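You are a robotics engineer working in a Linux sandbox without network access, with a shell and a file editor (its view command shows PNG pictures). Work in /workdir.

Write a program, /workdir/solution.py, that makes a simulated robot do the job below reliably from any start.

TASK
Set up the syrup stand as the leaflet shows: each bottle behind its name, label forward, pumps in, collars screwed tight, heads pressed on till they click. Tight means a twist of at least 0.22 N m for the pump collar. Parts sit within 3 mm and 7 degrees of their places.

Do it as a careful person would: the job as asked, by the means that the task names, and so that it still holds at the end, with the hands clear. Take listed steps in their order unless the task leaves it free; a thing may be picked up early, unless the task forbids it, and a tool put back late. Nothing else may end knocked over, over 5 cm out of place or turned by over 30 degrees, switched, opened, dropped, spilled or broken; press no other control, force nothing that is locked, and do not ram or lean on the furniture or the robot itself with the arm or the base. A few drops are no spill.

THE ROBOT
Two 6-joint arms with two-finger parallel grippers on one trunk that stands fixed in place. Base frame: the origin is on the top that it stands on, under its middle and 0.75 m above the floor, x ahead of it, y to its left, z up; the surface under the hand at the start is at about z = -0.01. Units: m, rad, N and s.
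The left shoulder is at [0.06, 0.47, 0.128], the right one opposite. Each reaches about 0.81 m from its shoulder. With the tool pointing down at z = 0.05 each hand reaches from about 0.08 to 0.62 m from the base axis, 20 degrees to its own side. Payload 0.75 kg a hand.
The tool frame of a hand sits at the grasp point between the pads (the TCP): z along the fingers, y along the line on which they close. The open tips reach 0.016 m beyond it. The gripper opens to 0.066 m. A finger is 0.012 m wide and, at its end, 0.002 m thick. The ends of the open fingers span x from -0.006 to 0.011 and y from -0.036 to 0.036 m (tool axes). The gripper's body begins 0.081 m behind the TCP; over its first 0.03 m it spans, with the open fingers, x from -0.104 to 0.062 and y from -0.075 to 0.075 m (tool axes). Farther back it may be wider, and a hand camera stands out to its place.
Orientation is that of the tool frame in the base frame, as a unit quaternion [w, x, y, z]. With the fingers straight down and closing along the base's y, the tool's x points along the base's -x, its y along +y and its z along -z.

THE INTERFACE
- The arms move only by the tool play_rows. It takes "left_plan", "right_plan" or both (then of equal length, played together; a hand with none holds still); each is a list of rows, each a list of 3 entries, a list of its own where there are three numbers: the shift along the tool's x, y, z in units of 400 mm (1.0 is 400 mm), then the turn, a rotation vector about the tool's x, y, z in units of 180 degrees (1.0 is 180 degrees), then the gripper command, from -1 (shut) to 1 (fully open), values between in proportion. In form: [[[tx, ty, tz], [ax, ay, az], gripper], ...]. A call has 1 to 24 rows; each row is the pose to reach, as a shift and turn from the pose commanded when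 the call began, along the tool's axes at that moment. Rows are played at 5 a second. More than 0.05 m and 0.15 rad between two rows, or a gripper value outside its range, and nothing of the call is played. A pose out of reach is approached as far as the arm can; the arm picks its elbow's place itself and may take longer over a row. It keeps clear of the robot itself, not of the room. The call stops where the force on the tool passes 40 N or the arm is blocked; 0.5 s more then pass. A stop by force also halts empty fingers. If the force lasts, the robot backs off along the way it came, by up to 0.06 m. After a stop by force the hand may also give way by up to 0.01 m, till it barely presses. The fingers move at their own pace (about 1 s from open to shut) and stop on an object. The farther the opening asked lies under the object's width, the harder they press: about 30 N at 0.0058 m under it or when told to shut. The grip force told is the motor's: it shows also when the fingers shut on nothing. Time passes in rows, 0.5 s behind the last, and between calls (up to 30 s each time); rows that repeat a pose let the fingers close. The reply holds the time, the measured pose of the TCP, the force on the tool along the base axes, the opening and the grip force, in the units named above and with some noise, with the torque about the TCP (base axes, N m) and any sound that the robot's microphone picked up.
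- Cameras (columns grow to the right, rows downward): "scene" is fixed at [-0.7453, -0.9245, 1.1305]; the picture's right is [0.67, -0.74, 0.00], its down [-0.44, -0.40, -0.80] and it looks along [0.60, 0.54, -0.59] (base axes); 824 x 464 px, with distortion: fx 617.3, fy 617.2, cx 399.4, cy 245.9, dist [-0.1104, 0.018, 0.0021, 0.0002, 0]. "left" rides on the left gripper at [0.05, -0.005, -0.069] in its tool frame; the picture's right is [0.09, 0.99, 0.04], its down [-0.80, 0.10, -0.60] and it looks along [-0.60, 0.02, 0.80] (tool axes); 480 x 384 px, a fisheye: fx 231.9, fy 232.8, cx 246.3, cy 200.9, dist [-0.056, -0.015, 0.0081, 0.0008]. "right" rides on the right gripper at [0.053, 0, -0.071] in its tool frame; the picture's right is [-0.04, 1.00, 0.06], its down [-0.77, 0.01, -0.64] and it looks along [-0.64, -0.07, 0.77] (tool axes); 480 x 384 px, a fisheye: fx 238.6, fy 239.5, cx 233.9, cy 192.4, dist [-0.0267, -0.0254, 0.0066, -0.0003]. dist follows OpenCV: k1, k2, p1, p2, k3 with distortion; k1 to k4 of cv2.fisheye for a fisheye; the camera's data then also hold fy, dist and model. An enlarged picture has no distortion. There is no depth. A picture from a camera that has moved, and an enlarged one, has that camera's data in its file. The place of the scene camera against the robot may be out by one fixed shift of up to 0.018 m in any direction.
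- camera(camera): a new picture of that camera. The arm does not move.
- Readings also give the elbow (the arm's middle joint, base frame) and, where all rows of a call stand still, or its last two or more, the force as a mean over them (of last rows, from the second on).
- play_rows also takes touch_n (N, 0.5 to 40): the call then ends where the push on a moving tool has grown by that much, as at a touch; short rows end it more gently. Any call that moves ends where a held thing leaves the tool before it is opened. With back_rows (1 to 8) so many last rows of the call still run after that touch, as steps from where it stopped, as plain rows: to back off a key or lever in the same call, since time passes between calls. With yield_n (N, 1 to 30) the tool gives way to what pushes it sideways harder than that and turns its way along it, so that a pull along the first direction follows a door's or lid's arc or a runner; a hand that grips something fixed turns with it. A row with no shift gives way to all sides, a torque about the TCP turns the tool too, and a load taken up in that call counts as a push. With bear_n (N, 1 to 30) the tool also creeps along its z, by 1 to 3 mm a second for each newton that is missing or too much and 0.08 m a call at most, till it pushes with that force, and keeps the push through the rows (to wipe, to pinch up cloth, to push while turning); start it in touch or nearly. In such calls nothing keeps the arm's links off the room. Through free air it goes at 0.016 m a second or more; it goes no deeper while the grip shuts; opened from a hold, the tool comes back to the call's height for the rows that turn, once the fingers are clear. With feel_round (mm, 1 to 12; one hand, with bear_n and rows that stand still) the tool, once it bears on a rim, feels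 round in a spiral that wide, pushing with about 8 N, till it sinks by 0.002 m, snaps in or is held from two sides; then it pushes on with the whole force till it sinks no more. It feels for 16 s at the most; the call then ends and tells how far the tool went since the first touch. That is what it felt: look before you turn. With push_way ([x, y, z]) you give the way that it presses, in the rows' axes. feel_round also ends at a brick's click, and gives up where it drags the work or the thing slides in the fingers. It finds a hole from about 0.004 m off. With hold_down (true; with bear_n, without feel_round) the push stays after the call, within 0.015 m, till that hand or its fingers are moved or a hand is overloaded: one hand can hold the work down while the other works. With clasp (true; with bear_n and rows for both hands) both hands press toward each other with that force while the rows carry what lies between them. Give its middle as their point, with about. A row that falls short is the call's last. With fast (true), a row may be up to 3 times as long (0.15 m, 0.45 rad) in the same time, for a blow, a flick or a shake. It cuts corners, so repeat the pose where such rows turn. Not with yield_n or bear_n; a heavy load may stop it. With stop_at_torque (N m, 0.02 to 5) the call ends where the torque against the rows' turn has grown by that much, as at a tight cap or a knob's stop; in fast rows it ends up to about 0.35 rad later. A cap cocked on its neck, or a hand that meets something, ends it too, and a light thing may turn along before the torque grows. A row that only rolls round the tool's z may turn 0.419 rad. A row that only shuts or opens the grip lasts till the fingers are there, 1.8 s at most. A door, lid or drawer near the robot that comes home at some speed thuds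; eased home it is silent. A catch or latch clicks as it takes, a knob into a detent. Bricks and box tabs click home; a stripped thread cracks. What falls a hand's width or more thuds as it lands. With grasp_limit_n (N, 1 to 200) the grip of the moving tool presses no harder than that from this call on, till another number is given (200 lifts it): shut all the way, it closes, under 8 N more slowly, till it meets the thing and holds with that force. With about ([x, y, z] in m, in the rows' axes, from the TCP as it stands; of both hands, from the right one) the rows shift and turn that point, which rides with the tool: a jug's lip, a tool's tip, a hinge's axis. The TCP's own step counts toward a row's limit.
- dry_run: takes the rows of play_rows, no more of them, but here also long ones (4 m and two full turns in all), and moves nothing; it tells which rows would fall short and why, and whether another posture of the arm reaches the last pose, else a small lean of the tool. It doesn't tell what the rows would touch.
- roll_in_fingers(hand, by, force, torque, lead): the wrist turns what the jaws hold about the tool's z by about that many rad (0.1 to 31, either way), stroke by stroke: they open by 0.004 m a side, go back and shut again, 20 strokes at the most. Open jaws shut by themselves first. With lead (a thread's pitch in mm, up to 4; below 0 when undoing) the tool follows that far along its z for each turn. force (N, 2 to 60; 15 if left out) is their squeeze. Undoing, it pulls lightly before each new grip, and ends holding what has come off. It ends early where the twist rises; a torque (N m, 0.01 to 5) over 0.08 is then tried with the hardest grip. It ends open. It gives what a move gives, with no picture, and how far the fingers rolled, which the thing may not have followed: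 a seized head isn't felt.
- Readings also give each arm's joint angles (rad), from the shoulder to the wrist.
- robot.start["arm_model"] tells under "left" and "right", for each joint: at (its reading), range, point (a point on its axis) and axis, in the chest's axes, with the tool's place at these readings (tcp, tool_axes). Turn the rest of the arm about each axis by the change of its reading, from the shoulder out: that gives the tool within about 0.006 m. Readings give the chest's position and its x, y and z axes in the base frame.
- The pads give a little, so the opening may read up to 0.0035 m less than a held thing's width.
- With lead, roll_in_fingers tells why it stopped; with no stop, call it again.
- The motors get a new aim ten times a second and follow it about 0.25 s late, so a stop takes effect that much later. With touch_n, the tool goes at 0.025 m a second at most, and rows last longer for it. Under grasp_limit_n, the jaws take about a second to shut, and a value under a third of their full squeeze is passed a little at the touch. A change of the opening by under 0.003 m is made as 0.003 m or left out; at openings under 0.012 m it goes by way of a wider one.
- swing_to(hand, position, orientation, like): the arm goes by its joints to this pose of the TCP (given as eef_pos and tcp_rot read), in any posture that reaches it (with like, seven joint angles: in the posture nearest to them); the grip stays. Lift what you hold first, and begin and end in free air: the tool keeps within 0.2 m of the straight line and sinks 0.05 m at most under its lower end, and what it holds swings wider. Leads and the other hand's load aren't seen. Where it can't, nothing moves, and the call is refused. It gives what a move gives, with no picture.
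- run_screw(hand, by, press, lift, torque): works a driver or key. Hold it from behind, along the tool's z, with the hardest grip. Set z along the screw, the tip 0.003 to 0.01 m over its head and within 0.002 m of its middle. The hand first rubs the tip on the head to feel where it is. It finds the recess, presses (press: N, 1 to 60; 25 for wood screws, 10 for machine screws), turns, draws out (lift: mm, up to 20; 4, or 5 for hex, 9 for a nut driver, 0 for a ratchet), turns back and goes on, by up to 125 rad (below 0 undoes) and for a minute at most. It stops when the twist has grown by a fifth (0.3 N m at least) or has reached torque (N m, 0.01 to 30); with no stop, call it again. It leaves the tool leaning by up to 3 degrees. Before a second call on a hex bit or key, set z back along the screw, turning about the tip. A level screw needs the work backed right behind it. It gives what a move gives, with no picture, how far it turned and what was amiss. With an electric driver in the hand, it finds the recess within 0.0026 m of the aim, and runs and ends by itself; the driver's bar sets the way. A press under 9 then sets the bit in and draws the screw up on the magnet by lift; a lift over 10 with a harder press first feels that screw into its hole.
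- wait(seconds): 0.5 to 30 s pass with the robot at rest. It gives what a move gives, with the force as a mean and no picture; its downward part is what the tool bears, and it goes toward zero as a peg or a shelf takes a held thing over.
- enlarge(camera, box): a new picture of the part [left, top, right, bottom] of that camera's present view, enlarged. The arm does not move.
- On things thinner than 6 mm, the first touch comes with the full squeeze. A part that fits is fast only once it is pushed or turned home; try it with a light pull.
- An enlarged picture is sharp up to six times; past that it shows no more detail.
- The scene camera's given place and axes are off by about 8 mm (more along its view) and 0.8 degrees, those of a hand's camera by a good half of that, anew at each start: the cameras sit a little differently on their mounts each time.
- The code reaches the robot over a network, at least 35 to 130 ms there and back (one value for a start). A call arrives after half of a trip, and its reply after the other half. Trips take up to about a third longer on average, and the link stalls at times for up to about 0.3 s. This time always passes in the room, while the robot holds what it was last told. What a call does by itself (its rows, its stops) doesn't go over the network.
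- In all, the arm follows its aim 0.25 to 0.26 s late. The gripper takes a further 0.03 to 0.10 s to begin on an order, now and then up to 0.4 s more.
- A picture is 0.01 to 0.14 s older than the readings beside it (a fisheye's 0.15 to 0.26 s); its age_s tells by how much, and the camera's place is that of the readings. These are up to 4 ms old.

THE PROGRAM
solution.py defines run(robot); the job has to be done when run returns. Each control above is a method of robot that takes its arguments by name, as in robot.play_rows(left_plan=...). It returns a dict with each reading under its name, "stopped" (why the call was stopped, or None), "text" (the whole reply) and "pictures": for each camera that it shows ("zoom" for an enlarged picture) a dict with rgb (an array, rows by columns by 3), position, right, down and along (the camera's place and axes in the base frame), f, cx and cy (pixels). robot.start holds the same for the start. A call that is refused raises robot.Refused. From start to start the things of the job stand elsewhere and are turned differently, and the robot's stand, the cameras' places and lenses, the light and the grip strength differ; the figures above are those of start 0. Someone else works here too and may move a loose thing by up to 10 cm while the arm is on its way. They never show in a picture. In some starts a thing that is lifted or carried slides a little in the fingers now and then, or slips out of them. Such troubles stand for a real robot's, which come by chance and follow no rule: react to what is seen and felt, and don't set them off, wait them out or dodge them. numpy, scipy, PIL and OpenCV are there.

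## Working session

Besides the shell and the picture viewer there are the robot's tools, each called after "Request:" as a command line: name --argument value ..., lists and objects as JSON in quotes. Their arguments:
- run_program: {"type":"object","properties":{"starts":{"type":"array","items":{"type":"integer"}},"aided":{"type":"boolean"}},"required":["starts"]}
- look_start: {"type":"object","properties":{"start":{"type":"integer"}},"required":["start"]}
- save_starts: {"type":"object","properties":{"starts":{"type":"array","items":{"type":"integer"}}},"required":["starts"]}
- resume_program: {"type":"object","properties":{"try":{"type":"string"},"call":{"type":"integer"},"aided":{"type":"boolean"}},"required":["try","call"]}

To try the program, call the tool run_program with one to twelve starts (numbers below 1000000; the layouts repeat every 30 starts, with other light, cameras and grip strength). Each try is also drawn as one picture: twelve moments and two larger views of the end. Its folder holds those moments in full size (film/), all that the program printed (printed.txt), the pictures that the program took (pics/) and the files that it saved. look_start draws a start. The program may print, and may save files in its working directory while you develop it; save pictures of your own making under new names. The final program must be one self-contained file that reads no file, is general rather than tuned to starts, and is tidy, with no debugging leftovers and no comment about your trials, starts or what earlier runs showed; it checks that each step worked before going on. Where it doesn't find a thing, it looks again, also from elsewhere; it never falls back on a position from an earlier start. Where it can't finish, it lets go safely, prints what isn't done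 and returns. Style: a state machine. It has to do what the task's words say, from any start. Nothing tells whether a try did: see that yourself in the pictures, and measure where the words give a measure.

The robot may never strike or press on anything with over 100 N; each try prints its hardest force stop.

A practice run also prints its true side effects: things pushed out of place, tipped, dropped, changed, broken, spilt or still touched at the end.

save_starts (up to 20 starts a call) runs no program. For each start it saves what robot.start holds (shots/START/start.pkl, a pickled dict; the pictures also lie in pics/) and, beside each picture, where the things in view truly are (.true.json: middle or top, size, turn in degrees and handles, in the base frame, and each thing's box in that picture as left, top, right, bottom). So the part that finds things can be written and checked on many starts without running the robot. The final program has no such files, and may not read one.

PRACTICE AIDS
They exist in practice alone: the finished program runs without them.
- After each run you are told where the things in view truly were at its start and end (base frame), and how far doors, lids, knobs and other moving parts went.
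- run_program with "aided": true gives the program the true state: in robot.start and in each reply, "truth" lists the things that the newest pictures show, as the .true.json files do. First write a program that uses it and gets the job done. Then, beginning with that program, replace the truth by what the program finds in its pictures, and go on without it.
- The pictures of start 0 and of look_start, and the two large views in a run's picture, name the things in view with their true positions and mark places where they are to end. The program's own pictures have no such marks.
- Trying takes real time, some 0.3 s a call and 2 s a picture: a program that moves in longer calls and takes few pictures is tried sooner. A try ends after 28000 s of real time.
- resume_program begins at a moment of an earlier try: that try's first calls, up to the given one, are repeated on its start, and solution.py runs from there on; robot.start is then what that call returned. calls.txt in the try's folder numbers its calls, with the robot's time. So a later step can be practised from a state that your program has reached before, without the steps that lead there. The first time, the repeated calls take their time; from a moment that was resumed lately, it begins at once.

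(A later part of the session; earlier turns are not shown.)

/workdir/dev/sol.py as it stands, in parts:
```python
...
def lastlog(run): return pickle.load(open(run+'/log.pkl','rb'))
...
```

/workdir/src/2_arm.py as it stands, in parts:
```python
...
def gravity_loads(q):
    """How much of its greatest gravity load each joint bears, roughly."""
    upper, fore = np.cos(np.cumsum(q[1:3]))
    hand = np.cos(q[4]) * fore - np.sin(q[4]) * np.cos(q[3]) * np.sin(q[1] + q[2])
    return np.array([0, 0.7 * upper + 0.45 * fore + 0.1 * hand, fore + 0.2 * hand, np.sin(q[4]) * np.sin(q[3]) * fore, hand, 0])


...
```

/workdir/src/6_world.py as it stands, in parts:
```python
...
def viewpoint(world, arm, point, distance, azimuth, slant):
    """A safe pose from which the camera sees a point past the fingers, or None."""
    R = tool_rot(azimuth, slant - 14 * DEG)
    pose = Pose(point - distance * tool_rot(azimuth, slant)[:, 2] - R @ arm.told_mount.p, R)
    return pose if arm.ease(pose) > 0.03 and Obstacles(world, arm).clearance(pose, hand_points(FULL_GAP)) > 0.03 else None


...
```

```bash
cd /workdir && ./rng 033_start44 596 660 200 | head -30; python3 tmp/h1.py runs/033_start53 174 194 mint | ./sq 200; cat tmp/h1.py tmp/v.py
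```

```text
[596] twist .34 .0335
[597] twist .42 .0335
[602] measure pump True .87 89 d [.3 .4 -.1 -. -.1 .] at [383.5 -158.9 15.4] -51.3 ([.39, -.158, .089], -103.0, 0, [.014, .163])
[602] gauge_collar -.6 ([.39, -.158, .117], 4.0, 0, [.109, .126])
[603] ACCEPT collar 2 [.1 .1 -.5 -. . 98.2] ([.39, -.158, .117], 4.0, 0, [.109, .126])
[603] TAKE 603 head 0 .77 right [-56. 30. .] 22
[608] measure head True .92 70 d [.4 -. -.4 -.3 . -.1] at [303.4 -271. -9.3] -176.0 ([.309, -.256, .001], -175.0, 0, [-.009, .012])
[614] hold head 1.0 1.0 d [-1.1 .1 -.9 .1 -.2 .3] gap .0236 24.1 at [302.8 -271. 8.7] -176.4 .1 ([.308, -.256, .019], -175.0, 0, [.009, .03])
[614] PLACE 614 55 1081.3
[618] measure pump True .86 90 d [.3 .8 .5 .3 -.5 .] at [409.1 .9 15.7] 52.0 ([.414, .001, .089], 37.0, 0, [.014, .163])
[620] hold head .93 .93 d [. . -. -.1 .4 -.2] gap .0236 24.1 at [409. .5 176.3] -98.0 .6 ([.399, .003, .187], -97.0, 1, [.176, .197])
[629] lower 7 left -.2 [-.2 -.1 .2 -.3 .2 .] [1. 3. 13.] ([.399, .003, .169], -98.0, 2, [.158, .18])
[635] TEXT play_rows ['heard: snap']
[635] press True [.4 .5 .8 -.9 .6 -.3] [12, 15, 14, 19, 16]
[638] PRESS 638 55 1111.4
[638] CHECK 638 55 1111.4
[639] measure head False .73 55 d [.3 -.3 1.8 .4 -.2 .2] at [408.4 .3 155.2] -98.0 ([.399, .003, .164], -99.0, 4, [.151, .176])
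[640] RECOVER 640 the head is not seen in its place 56 1116.8
[647] measure stand True 1.0 95 d [-.4 -.8 -.2 -.1 .3 -.4] at [387.9 -78.5 23.] -98.6 ([.393, -.078, .007], -98.0, 0, [-.009, .022])
[648] SEARCH 648 56 1129.7
[653] measure head False .0 0 d [9.4 4.3 . . . -12.] at [439.4 128.3 -9.1] 78.0 ([.274, -.004, .001], 17.0, 0, [-.009, .012])
[655] measure head False .0 0 d [9.4 4.3 . . . -4.] at [439.4 128.3 -9.1] 86.0 ([.274, -.004, .001], 17.0, 0, [-.009, .012])
[657] measure head False .0 0 d [-10.3 6.9 . . . -8.] at [463.7 124.9 -9.1] -110.0 ([.399, .003, .164], -99.0, 4, [.151, .176])
[659] measure head False .0 0 d [-.9 4.3 . . . -4.] at [473.1 122.3 -9.1] -106.0 ([.399, .003, .164], -99.0, 4, [.151, .176])
174 r .0 [397. 151.9 126.7] [67.3 44.9 -.3] [7 9 2] .0656 ([.401, .157, .047], -113.0, 0) 
175 r None [397. 151.8 126.6] [67.3 44.9 -.3] [-1 1 0] .0656 ([.401, .157, .047], -113.0, 0) 
176 enlarge
177 r .0 [395. 153. 117.8] [66.8 45.2 .3] [7 13 0] .0656 ([.401, .157, .047], -113.0, 0) 
178 r .0 [393.6 152.6 50.2] [67. 45. .5] [-5 -5 1] .0656 ([.401, .157, .047], -113.0, 0) 
179 r .0 [395.4 153.3 50.9] [66.9 45.5 .2] [-1 -1 2] .0656 ([.401, .157, .047], -113.0, 0) 
180 r .0 [395.8 153.1 48.2] [66.7 45.4 .2] [-1 -3 2] .0656 ([.401, .157, .047], -113.0, 0) 
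181 r .0 [395.6 153.2 48.1] [66.7 45.4 .] [-2 -3 -1] .0656 ([.401, .157, .047], -113.0, 0) 
182 r None [395.4 153.1 48.1] [66.7 45.3 .1] [-2 -3 0] .0484 ([.401, .157, .047], -113.0, 0) 
183 r .0 [396.3 153. 59.1] [66.9 45. -.1] [3 5 -8] .0484 ([.401, .157, .058], -113.0, 0) 
184 enlarge
185 r None [390.4 142.3 63.4] [66.8 39.6 .5] [3 3 -2] .0484 ([.396, .146, .063], -113.0, 6) ['stopped in row 7 (right hand): the arm was blocked; the commanded pose is now the measured one']
186 r .0 [390.9 141.2 63.3] [66.5 39.3 .5] [-2 -2 -4] .0484 ([.396, .145, .062], -113.0, 6) 
187 r None [382.7 125.3 58.1] [66.1 33.1 1.1] [4 5 -2] .0484 ([.388, .129, .057], -113.0, 12) ['stopped in row 7 (right hand): the force on the tool passed its limit at 40 N (the readings are from aft
188 r .0 [383.3 124.8 59.7] [66.2 33. .9] [-4 -6 -5] .0484 ([.389, .129, .059], -113.0, 12) 
189 r None [373.1 106.6 62.3] [65.6 26.8 1.6] [3 6 -2] .0484 ([.378, .11, .062], -113.0, 18) ['stopped in row 7 (right hand): the force on the tool passed its limit at 40 N (the readings are from afte
190 r .0 [373.3 105.8 62.8] [65.6 26.7 1.5] [-3 -6 -5] .0484 ([.378, .11, .062], -113.0, 19) 
191 r .0 [394.4 153.5 78.2] [67. 45.2 .6] [0 1 0] .0484 ([.4, .157, .077], -112.0, 0) 
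192 r None [394.7 153.6 79.1] [67. 45.3 .5] [3 5 -2] .0484 ([.4, .158, .078], -112.0, 0) 
193 enlarge
import sys;sys.path.insert(0,'/workdir/dev')
from sol import *
run=sys.argv[1];a,b=map(int,sys.argv[2:4])
L=lastlog(run);C=pickle.load(open(run+'/check.pkl','rb'));c=C[max(C)]
link=Link(types.SimpleNamespace(start=c['start'],Refused=Exception));A={h:Arm(link,h) for h in('left','right')}
for x,d in zip(A.values(),c['arms']): x.errors=d['errors']
D={d['n']:d for d in pickle.load(open(run+'/drives.pkl','rb'))}
for n in range(a,min(b,len(L))):
    k,kw,r=L[n]
    if 'time_s' not in r: print(n,k);continue
    h='left' if 'left_plan' in kw or kw.get('hand')=='left' else 'right';link.readings=r;arm=A[h]
    T=[t for t in r.get('truth') or [] if len(sys.argv)>4 and sys.argv[4] in t['name']]
    t=min(T,key=lambda t:norm(t['centre']-arm.pose().p)) if T else None
    print(n,h[0],D.get(n,{}).get('push'),(arm.pose()(PINCH)*1e3).round(1),(tool_angles(arm.pose().R)/DEG).round(1),arm.reading('contact_force').round().astype(int),arm.gap(),t and (t['centre'],t['yaw'],t['tilt']),[l for l in r['text'].split('\n') if 'heard' in l or 'stopped in' in l] or '')
"""v.py RUN n n ... : montage of zoom views"""
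import sys;sys.path.insert(0,'/workdir/dev')
from sol import *
ims=[]
for a in sys.argv[1:]:
    if not a.isdigit(): V,c=runviews('runs/'+a);continue
    v=V[int(a)];im=cv2.resize(bright(v.rgb),(360,360),interpolation=cv2.INTER_AREA);cv2.putText(im,a,(4,16),0,.55,(255,255,0),2);ims.append(im)
while len(ims)>4 and len(ims)%4: ims.append(0*ims[0])
cv2.imwrite('tmp/a.png',np.vstack([np.hstack(ims[i:i+4]) for i in range(0,len(ims),4)])[...,::-1])
```

View /workdir/runs/033_start53/film.png

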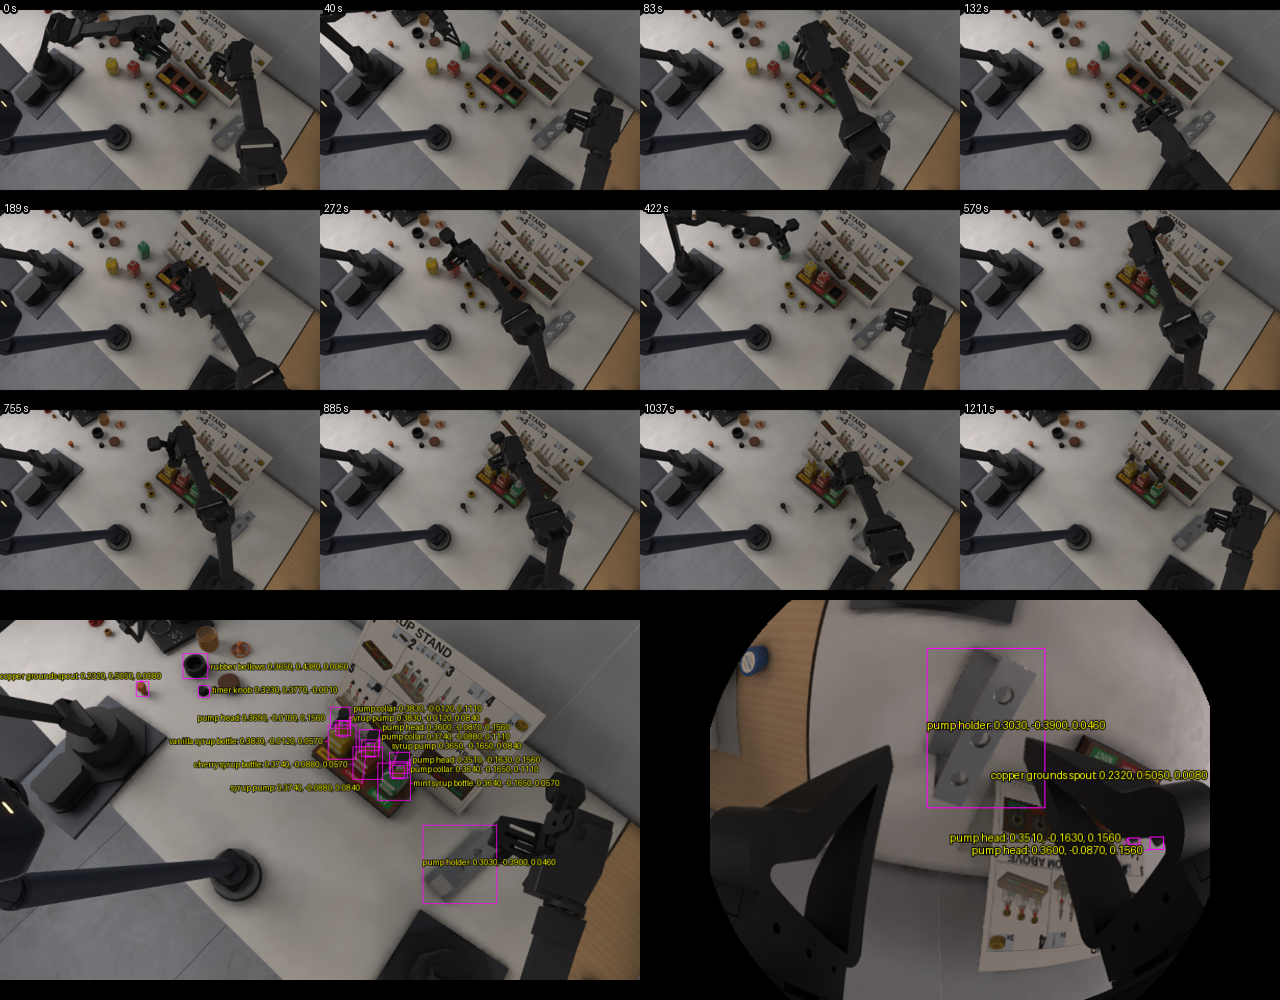

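```bash
cd /workdir && cat > tmp/j3.py <<'EOF'
import sys;sys.path.insert(0,'/workdir/dev')
from sol import *
run=sys.argv[1];a,b=map(int,sys.argv[2:4])
L=lastlog(run)
for d in pickle.load(open(run+'/drives.pkl','rb')):
    if a<=d['n']<b: print(d['n'],d['h'][0],d['rows'],d['held'],'q',d['q'].round(3),'miss',((d['want']-d['q'])*1e3).round(),'load',gravity_loads(d['q'])[1].round(2),L[d['n']][2][d['h']+'_contact_force'])
EOF
python3 tmp/j3.py runs/033_start53 173 215 | ./sq 200; python3 - <<'EOF'
import pickle
L=pickle.load(open('/workdir/runs/033_start53/log.pkl','rb'))
for n in (185,187): print([l for l in L[n][2]['text'].split('\n') if not l.startswith(('left_','right_','chest'))])
EOF
./rng 033_start53 193 215 160
```

```text
174 r 18 None q [1.03 -.54 .56 .2 .75 -.25] miss [-2. 7. -7. . -. -.] load 1.12 [6.6, 9.3, 2.0]
177 r 2 None q [1.03 -.55 .59 .2 .71 -.24] miss [. -3. 3. -. -5. -1.] load 1.12 [6.8, 12.9, .5]
178 r 10 None q [1.03 -.49 .72 .25 .54 -.3] miss [. -2. -1. -10. -6. 8.] load 1.13 [-4.6, -5.2, 1.4]
179 r 2 None q [1.03 -.49 .72 .24 .53 -.29] miss [-. 2. 3. 4. -3. -4.] load 1.13 [-1.0, -.9, 1.5]
180 r 2 None q [1.03 -.49 .72 .24 .52 -.29] miss [. -1. 4. 5. -3. -7.] load 1.13 [-.8, -2.9, 1.7]
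181 r 2 None q [1.03 -.49 .72 .23 .52 -.28] miss [-1. -. . 9. 2. -9.] load 1.13 [-2.1, -2.8, -1.2]
183 r 4 bottle q [1.03 -.5 .7 .23 .56 -.28] miss [1. -14. -1. -2. 9. 7.] load 1.13 [3.4, 5.3, -7.9]
186 r 34 bottle q [1.03 -.5 .64 .19 .72 -.24] miss [-541. -805. 1293. 935. -26. -1529.] load 1.13 [-2.3, -1.9, -4.0]
188 r 34 bottle q [1.03 -.5 .62 .17 .86 -.21] miss [-541. -801. 1319. 958. -164. -1554.] load 1.12 [-4.0, -6.3, -5.4]
190 r 33 bottle q [1.03 -.52 .6 .15 1. -.19] miss [-540. -786. 1339. 971. -309. -1577.] load 1.1 [-2.6, -5.7, -4.7]
191 r 11 bottle q [1.03 -.52 .68 .24 .6 -.28] miss [. 1. -1. -10. -4. 9.] load 1.12 [.1, .7, .2]
194 r 4 bottle q [1.03 -.51 .68 .23 .59 -.28] miss [-. -3. 2. -1. . 2.] load 1.13 [1.4, 1.2, -.4]
195 r 4 bottle q [1.03 -.51 .7 .24 .56 -.29] miss [. 1. -7. -4. 7. 5.] load 1.13 [-.1, 1.7, .3]
196 r 4 bottle q [1.03 -.5 .71 .24 .55 -.29] miss [1. -2. 4. -2. -5. 3.] load 1.13 [.7, .7, -.7]
197 r 4 bottle q [1.03 -.49 .72 .25 .54 -.3] miss [1. -1. -2. -9. 1. 10.] load 1.13 [1.0, 2.2, -1.1]
198 r 4 bottle q [1.03 -.49 .72 .24 .53 -.29] miss [-2. 1. 7. 11. -5. -12.] load 1.13 [1.6, 1.8, 1.0]
199 r 4 bottle q [1.03 -.48 .72 .24 .51 -.29] miss [-1. 6. 3. 1. 4. -2.] load 1.13 [2.0, 3.6, 6.7]
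200 r 4 bottle q [1.03 -.48 .72 .25 .51 -.3] miss [-1. 7. 6. 1. 1. -.] load 1.13 [.8, 2.2, 5.5]
201 r 4 bottle q [1.03 -.49 .73 .25 .51 -.3] miss [-1. 9. 4. -1. . 2.] load 1.13 [-3.8, -6.6, 2.3]
202 r 4 bottle q [1.03 -.49 .73 .26 .5 -.31] miss [-. 7. 2. -4. 8. 4.] load 1.13 [3.9, 6.6, 7.5]
203 r 2 bottle q [1.03 -.49 .73 .26 .5 -.32] miss [1. 2. -2. -5. -2. 7.] load 1.13 [-3.9, -4.9, -3.9]
205 r 9 None q [1.03 -.54 .56 .2 .71 -.25] miss [. -8. 18. 10. -8. -8.] load 1.12 [1.3, 2.7, -3.3]
207 r 24 None q [.17 -1.91 1.76 .08 1.69 -.08] miss [1. -1. -3. -2. 7. 4.] load .22 [3.4, 1.7, 2.0]
208 l 20 None q [-1.1 -1.47 1.83 .29 1.25 -1.83] miss [-6. -8. 10. 3. -4. -11.] load .49 [1.1, .1, 2.7]
211 l 2 None q [-1.1 -1.47 1.86 .3 1.23 -1.85] miss [. 3. -1. -3. 1. 3.] load .48 [.0, -1.1, 2.3]
212 l 10 None q [-1.1 -1.36 1.98 .34 1.01 -1.92] miss [. -1. 2. -3. -2. .] load .51 [1.2, -.4, 1.9]
213 l 3 None q [-1.1 -1.35 1.99 .34 .99 -1.93] miss [2. 4. -2. -4. -. 4.] load .51 [.3, -.6, 2.4]
['time_s: 327.7', "right joints allow a turn about the tool's z of: [3.316, -2.793]", 'stops so far: 1', 'stopped in row 7 (right hand): the arm was blocked; the commanded pose is now the measured one']
['time_s: 330.4', "right joints allow a turn about the tool's z of: [3.142, -2.793]", 'stops so far: 2, the hardest at 40 N', 'stopped in row 7 (right hand): the force on the tool passed its limit at 40 N (the readings are from after the stop); the commanded pose is now the measured one']
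[193] hold mint bottle .92 .92 d [-.2 -.2 .3 -.1 .1 .1] gap .0484 31.9 at [394.1 154. 21.9] -112.8 .6 ([.4, .158, .079], -112.0, 0, [.021, .136])
[202] lower 9 left 9.7 [-1.3 -3.1 -9.7 -.9 .4 -.1] [4. 7. 8.] ([.402, .159, .047], -113.0, 0, [-.01, .105])
[205] TAKE 205 vanilla bottle 0 1.02 left [34. 15. -.] -97
[210] measure vanilla bottle True .9 117 d [.6 1.5 .9 .4 .1 .] at [241.6 224.6 -11.1] 34.3 ([.245, .226, .047], 35.0, 0, [-.01, .105])
```

```bash
cd /workdir && python3 tmp/v.py 033_start46 671 678 736 772 033_start44 639 033_start49 447 467; ./rng 033_start49 436 490 170; ./rng 033_start44 760 800 170 | grep -v "head False"
```

```text
[436] ACCEPT collar 0 [. .2 -.3 -. -. 95.2] ([.425, .06, .112], 8.0, 0, [.104, .12])
[436] TAKE 436 collar 1 .92 right [45. 20. .] 55
[441] measure collar True .89 63 d [-1.9 -1.9 2.2 -.3 -.6 -.] at [288.3 67. -6.2] -.0 ([.288, .07, -.002], -81.0, 0, [-.01, .006])
[447] hold FAILED collar .0329 .5471698113207547 ([.288, .07, .016], -81.0, 0, [.007, .024])
[447] RECOVER 447 the collar can't be made out in the fingers 54 775.6
[454] lower 7 left 9.4 [-1.2 -2.8 -9.4 -.9 .4 -.5] [1. 1. 9.] ([.29, .073, -.002], -81.0, 0, [-.01, .006])
[457] TAKE 457 collar 1 .77 right [105. 30. .] 10
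[460] measure collar True .68 50 d [2. -.8 .5 -.1 -.2 .] at [291.7 69.1 -6.3] .3 ([.29, .073, -.002], -81.0, 0, [-.01, .006])
[467] hold FAILED collar .0329 .5 ([.289, .073, .016], -81.0, 0, [.007, .024])
[467] RECOVER 467 the collar can't be made out in the fingers 57 806.4
[474] lower 7 left 10.4 [-.8 -3.3 -10.4 -1.2 -. .2] [-3. -4. 8.] ([.29, .075, -.002], -81.0, 0, [-.01, .006])
[477] TAKE 477 collar 1 .75 right [15. 20. -.] 55
[481] measure collar True .92 65 d [-2.2 1.5 -.5 -. -.3 .] at [289.6 74.2 -6.3] .2 ([.29, .076, -.002], -81.0, 0, [-.01, .006])
[487] hold collar .72 .72 d [. -. -.8 .1 -2.5 -.] gap .0327 33.3 at [288.8 73.7 11.1] .1 2.5 ([.289, .075, .015], -81.0, 1, [.007, .023])
[487] PLACE 487 59 838.1
[490] measure pump True .77 117 d [.5 .3 1. .3 -.1 .] at [419.4 -21. 16.2] 40.0 ([.42, -.018, .085], -126.0, 0, [.013, .156])
[781] TAKE 781 head 0 .59 right [136. 30. -.] 21
[784] measure head True .88 67 d [-.8 .4 .5 . . -.3] at [264.3 10.2 -9.] 16.0 ([.274, -.004, .001], 17.0, 0, [-.009, .012])
[790] hold head 1.0 1.0 d [-.8 . -.1 -.1 .1 -.3] gap .0238 23.8 at [264.7 10.1 8.6] 16.5 .4 ([.274, -.005, .019], 17.0, 0, [.009, .03])
[790] PLACE 790 75 1398.1
[794] measure pump False .6 62 d [.1 3. 1.1 1.2 -.7 .] at [409.2 2.9 16.4] 51.7 ([.413, .001, .089], 37.0, 0, [.014, .163])
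[794] RECOVER 794 the pump is not where it was 75 1408.3
```

View /workdir/tmp/a.png

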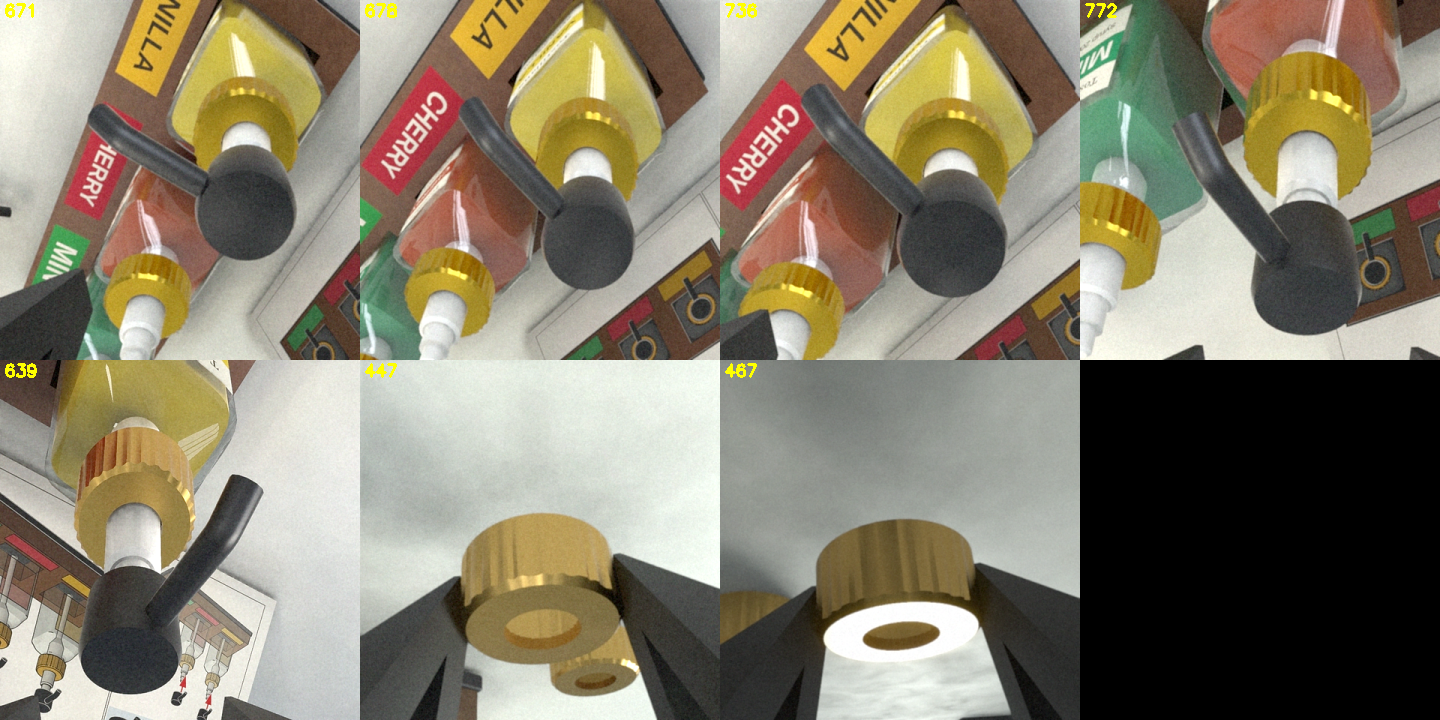

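```bash
cd /workdir
cat > tmp/j4.py <<'EOF'
import sys;sys.path.insert(0,'/workdir/dev')
from sol import *
rows=[]
for run in sorted(glob.glob('runs/03[1-9]*')):
    try: D=pickle.load(open(run+'/drives.pkl','rb'))
    except Exception: continue
    prev={}
    for d in D:
        p=prev.get(d['h']);prev[d['h']]=d
        if p is None or d['want'][1]-p['q'][1]>-0.015 or d['rows']>12: continue
        w=3. if d['held']=='bottle' else 0
        tq=6.5*gravity_loads(d['q'])[1]-d['J'][2,1]*w
        rows.append((round(tq,2),round(gravity_loads(d['q'])[1],2),round((d['want']-d['q'])[1]*1e3),round((d['aim']-d['q'])[1]*1e3),d['held'],d['h'][0],run[5:],d['n']))
rows.sort(key=lambda r:-r[0])
for r in rows[:32]: print(*r)
print([r[:4] for r in rows if r[4]!='bottle'][:6])
EOF
python3 tmp/j4.py | ./sq 200; python3 tmp/v.py 031_start36 328 330; ls runs/031_start36/pics | sed -n '60,200p' | tr '\n' ' ' | cut -c1-600; tail -5 runs/031_start36/printed.txt; ls runs/031_start36
```

```text
9.46 1.13 -14 -68 bottle r 033_start53 183
9.12 1.09 -7 -56 bottle r 031_start38 306
9.08 1.08 -6 -54 bottle r 031_start38 258
9.07 1.08 -6 -56 bottle r 031_start38 286
9.03 1.08 -6 -55 bottle r 031_start38 240
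9.03 1.08 -4 -57 bottle r 032_start39 151
9.01 1.08 -8 -55 bottle r 032_start38 158
9.0 1.07 -7 -57 bottle r 031_start38 185
8.97 1.07 -5 -55 bottle r 031_start38 159
8.97 1.07 -2 -51 bottle r 031_start38 214
8.68 1.04 -9 -55 bottle r 033_start46 153
8.66 1.04 -5 -52 bottle r 033_start44 151
8.66 1.04 -7 -55 bottle r 033_start53 153
8.17 .99 -8 -50 bottle r 033_start48 148
8.08 .98 -4 -48 bottle r 032_start40 208
7.95 .96 -6 -48 bottle r 033_start51 146
7.92 .97 -1 -44 bottle r 032_start34 249
7.88 .95 -7 -48 bottle l 032_start41 153
7.82 .96 -4 -44 bottle l 032_start36 289
7.81 .94 -3 -44 bottle l 032_start38 217
7.78 .94 -1 -44 bottle l 032_start41 269
7.76 .94 -3 -44 bottle r 032_start42 153
7.56 .93 -8 -50 bottle r 033_start50 205
7.53 .91 -6 -47 bottle r 032_start34 196
7.44 .9 -2 -43 bottle l 032_start34 226
7.37 .9 -8 -47 bottle l 033_start51 208
7.3 1.12 -8 -49 None r 033_start53 205
7.27 .9 -6 -46 bottle l 033_start51 233
7.26 .88 -6 -44 bottle r 033_start52 142
7.24 .88 -4 -43 bottle r 033_start48 177
7.21 1.11 -5 -41 head l 033_start44 840
7.21 1.11 -6 -45 None l 033_start44 885
[((7.3), (1.12), -8, -49), ((7.21), (1.11), -5, -41), ((7.21), (1.11), -6, -45), ((7.15), (1.1), -7, -44), ((7.07), (1.09), -1, -12), ((7.05), (1.08), 3, -8)]
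082_left.png 084_left.json 084_left.png 087_left.json 087_left.png 089_left.json 089_left.png 091_left.json 091_left.png 093_left.json 093_left.png 096_left.json 096_left.png 098_left.json 098_left.png 100_left.json 100_left.png 102_left.json 102_left.png 106_right.json 106_right.png 108_right.json 108_right.png 111_right.json 111_right.png 113_right.json 113_right.png 115_right.json 115_right.png 117_right.json 117_right.png 119_right.json 119_right.png 122_right.json 122_right.png 124_right.json 124_right.png 126_right.json 126_right.png 128_right.json 128_right.png 131_right.json 131_right.
320 the left arm was stopped: stopped in row 7 (left hand): the held thing left the tool; the 
421 no bottle can be brought to its place
423 no bottle can be brought to its place
425 no bottle can be brought to its place
Not done: bottle 1, bottle 3, pump 1, pump 2, pump 3, collar 1, collar 2, collar 3, head 1, head 2, head 3. Last trouble: no bottle can be brought to its place.
calls.txt
check.pkl
drives.pkl
film
film.png
log.pkl
out.txt
pics
printed.txt
solution.py
```

```bash
cd /workdir && ls runs/031_start36/pics | awk -F_ '$1>=320 && $1<=372' | grep png | tr '\n' ' '; cat tmp/mont.py; python3 - <<'EOF'
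import cv2,glob,numpy as np
F=[f for f in sorted(glob.glob('/workdir/runs/031_start36/pics/*.png'),key=lambda f:int(f.split('/')[-1].split('_')[0])) if 320<=int(f.split('/')[-1].split('_')[0])<=372]
F=[f for f in F if 'left' in f][:4]+[f for f in F if 'zoom' in f][:2]
ims=[cv2.copyMakeBorder(cv2.imread(f),0,480-cv2.imread(f).shape[0],0,0,cv2.BORDER_CONSTANT) for f in F]
cv2.imwrite('/workdir/tmp/a.png',np.vstack([np.hstack(ims[:3]),np.hstack(ims[3:6])]))
EOF
```

```text
326_zoom.png 333_zoom.png 336_zoom.png 340_zoom.png 354_zoom.png 361_zoom.png 370_left.png 372_zoom.png import cv2,sys,numpy as np
def mont(ims,cols,w=None,labels=None):
    if w: ims=[cv2.resize(i,(w,int(i.shape[0]*w/i.shape[1])),interpolation=cv2.INTER_AREA if w<i.shape[1] else cv2.INTER_CUBIC) for i in ims]
    H=max(i.shape[0] for i in ims);W=max(i.shape[1] for i in ims)
    rows=(len(ims)+cols-1)//cols
    M=np.zeros((rows*H,cols*W,3),np.uint8)
    for k,i in enumerate(ims):
        r,c=divmod(k,cols); M[r*H:r*H+i.shape[0],c*W:c*W+i.shape[1]]=i
        if labels: cv2.putText(M,str(labels[k]),(c*W+3,r*H+14),0,0.5,(0,255,255),1)
    return M
if __name__=='__main__':
    out,cols,w=sys.argv[1],int(sys.argv[2]),int(sys.argv[3])
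    fs=sys.argv[4:]
    cv2.imwrite(out,mont([cv2.imread(f) for f in fs],cols,w,['/'.join(f.replace('/pics','').split('/')[-2:])[-30:] for f in fs]))Traceback (most recent call last):
  File "<stdin>", line 5, in <module>
    return _nx.concatenate(arrs, 1, dtype=dtype, casting=casting)
           ~~~~~~~~~~~~~~~^^^^^^^^^^^^^^^^^^^^^^^^^^^^^^^^^^^^^^^
ValueError: need at least one array to concatenate
```

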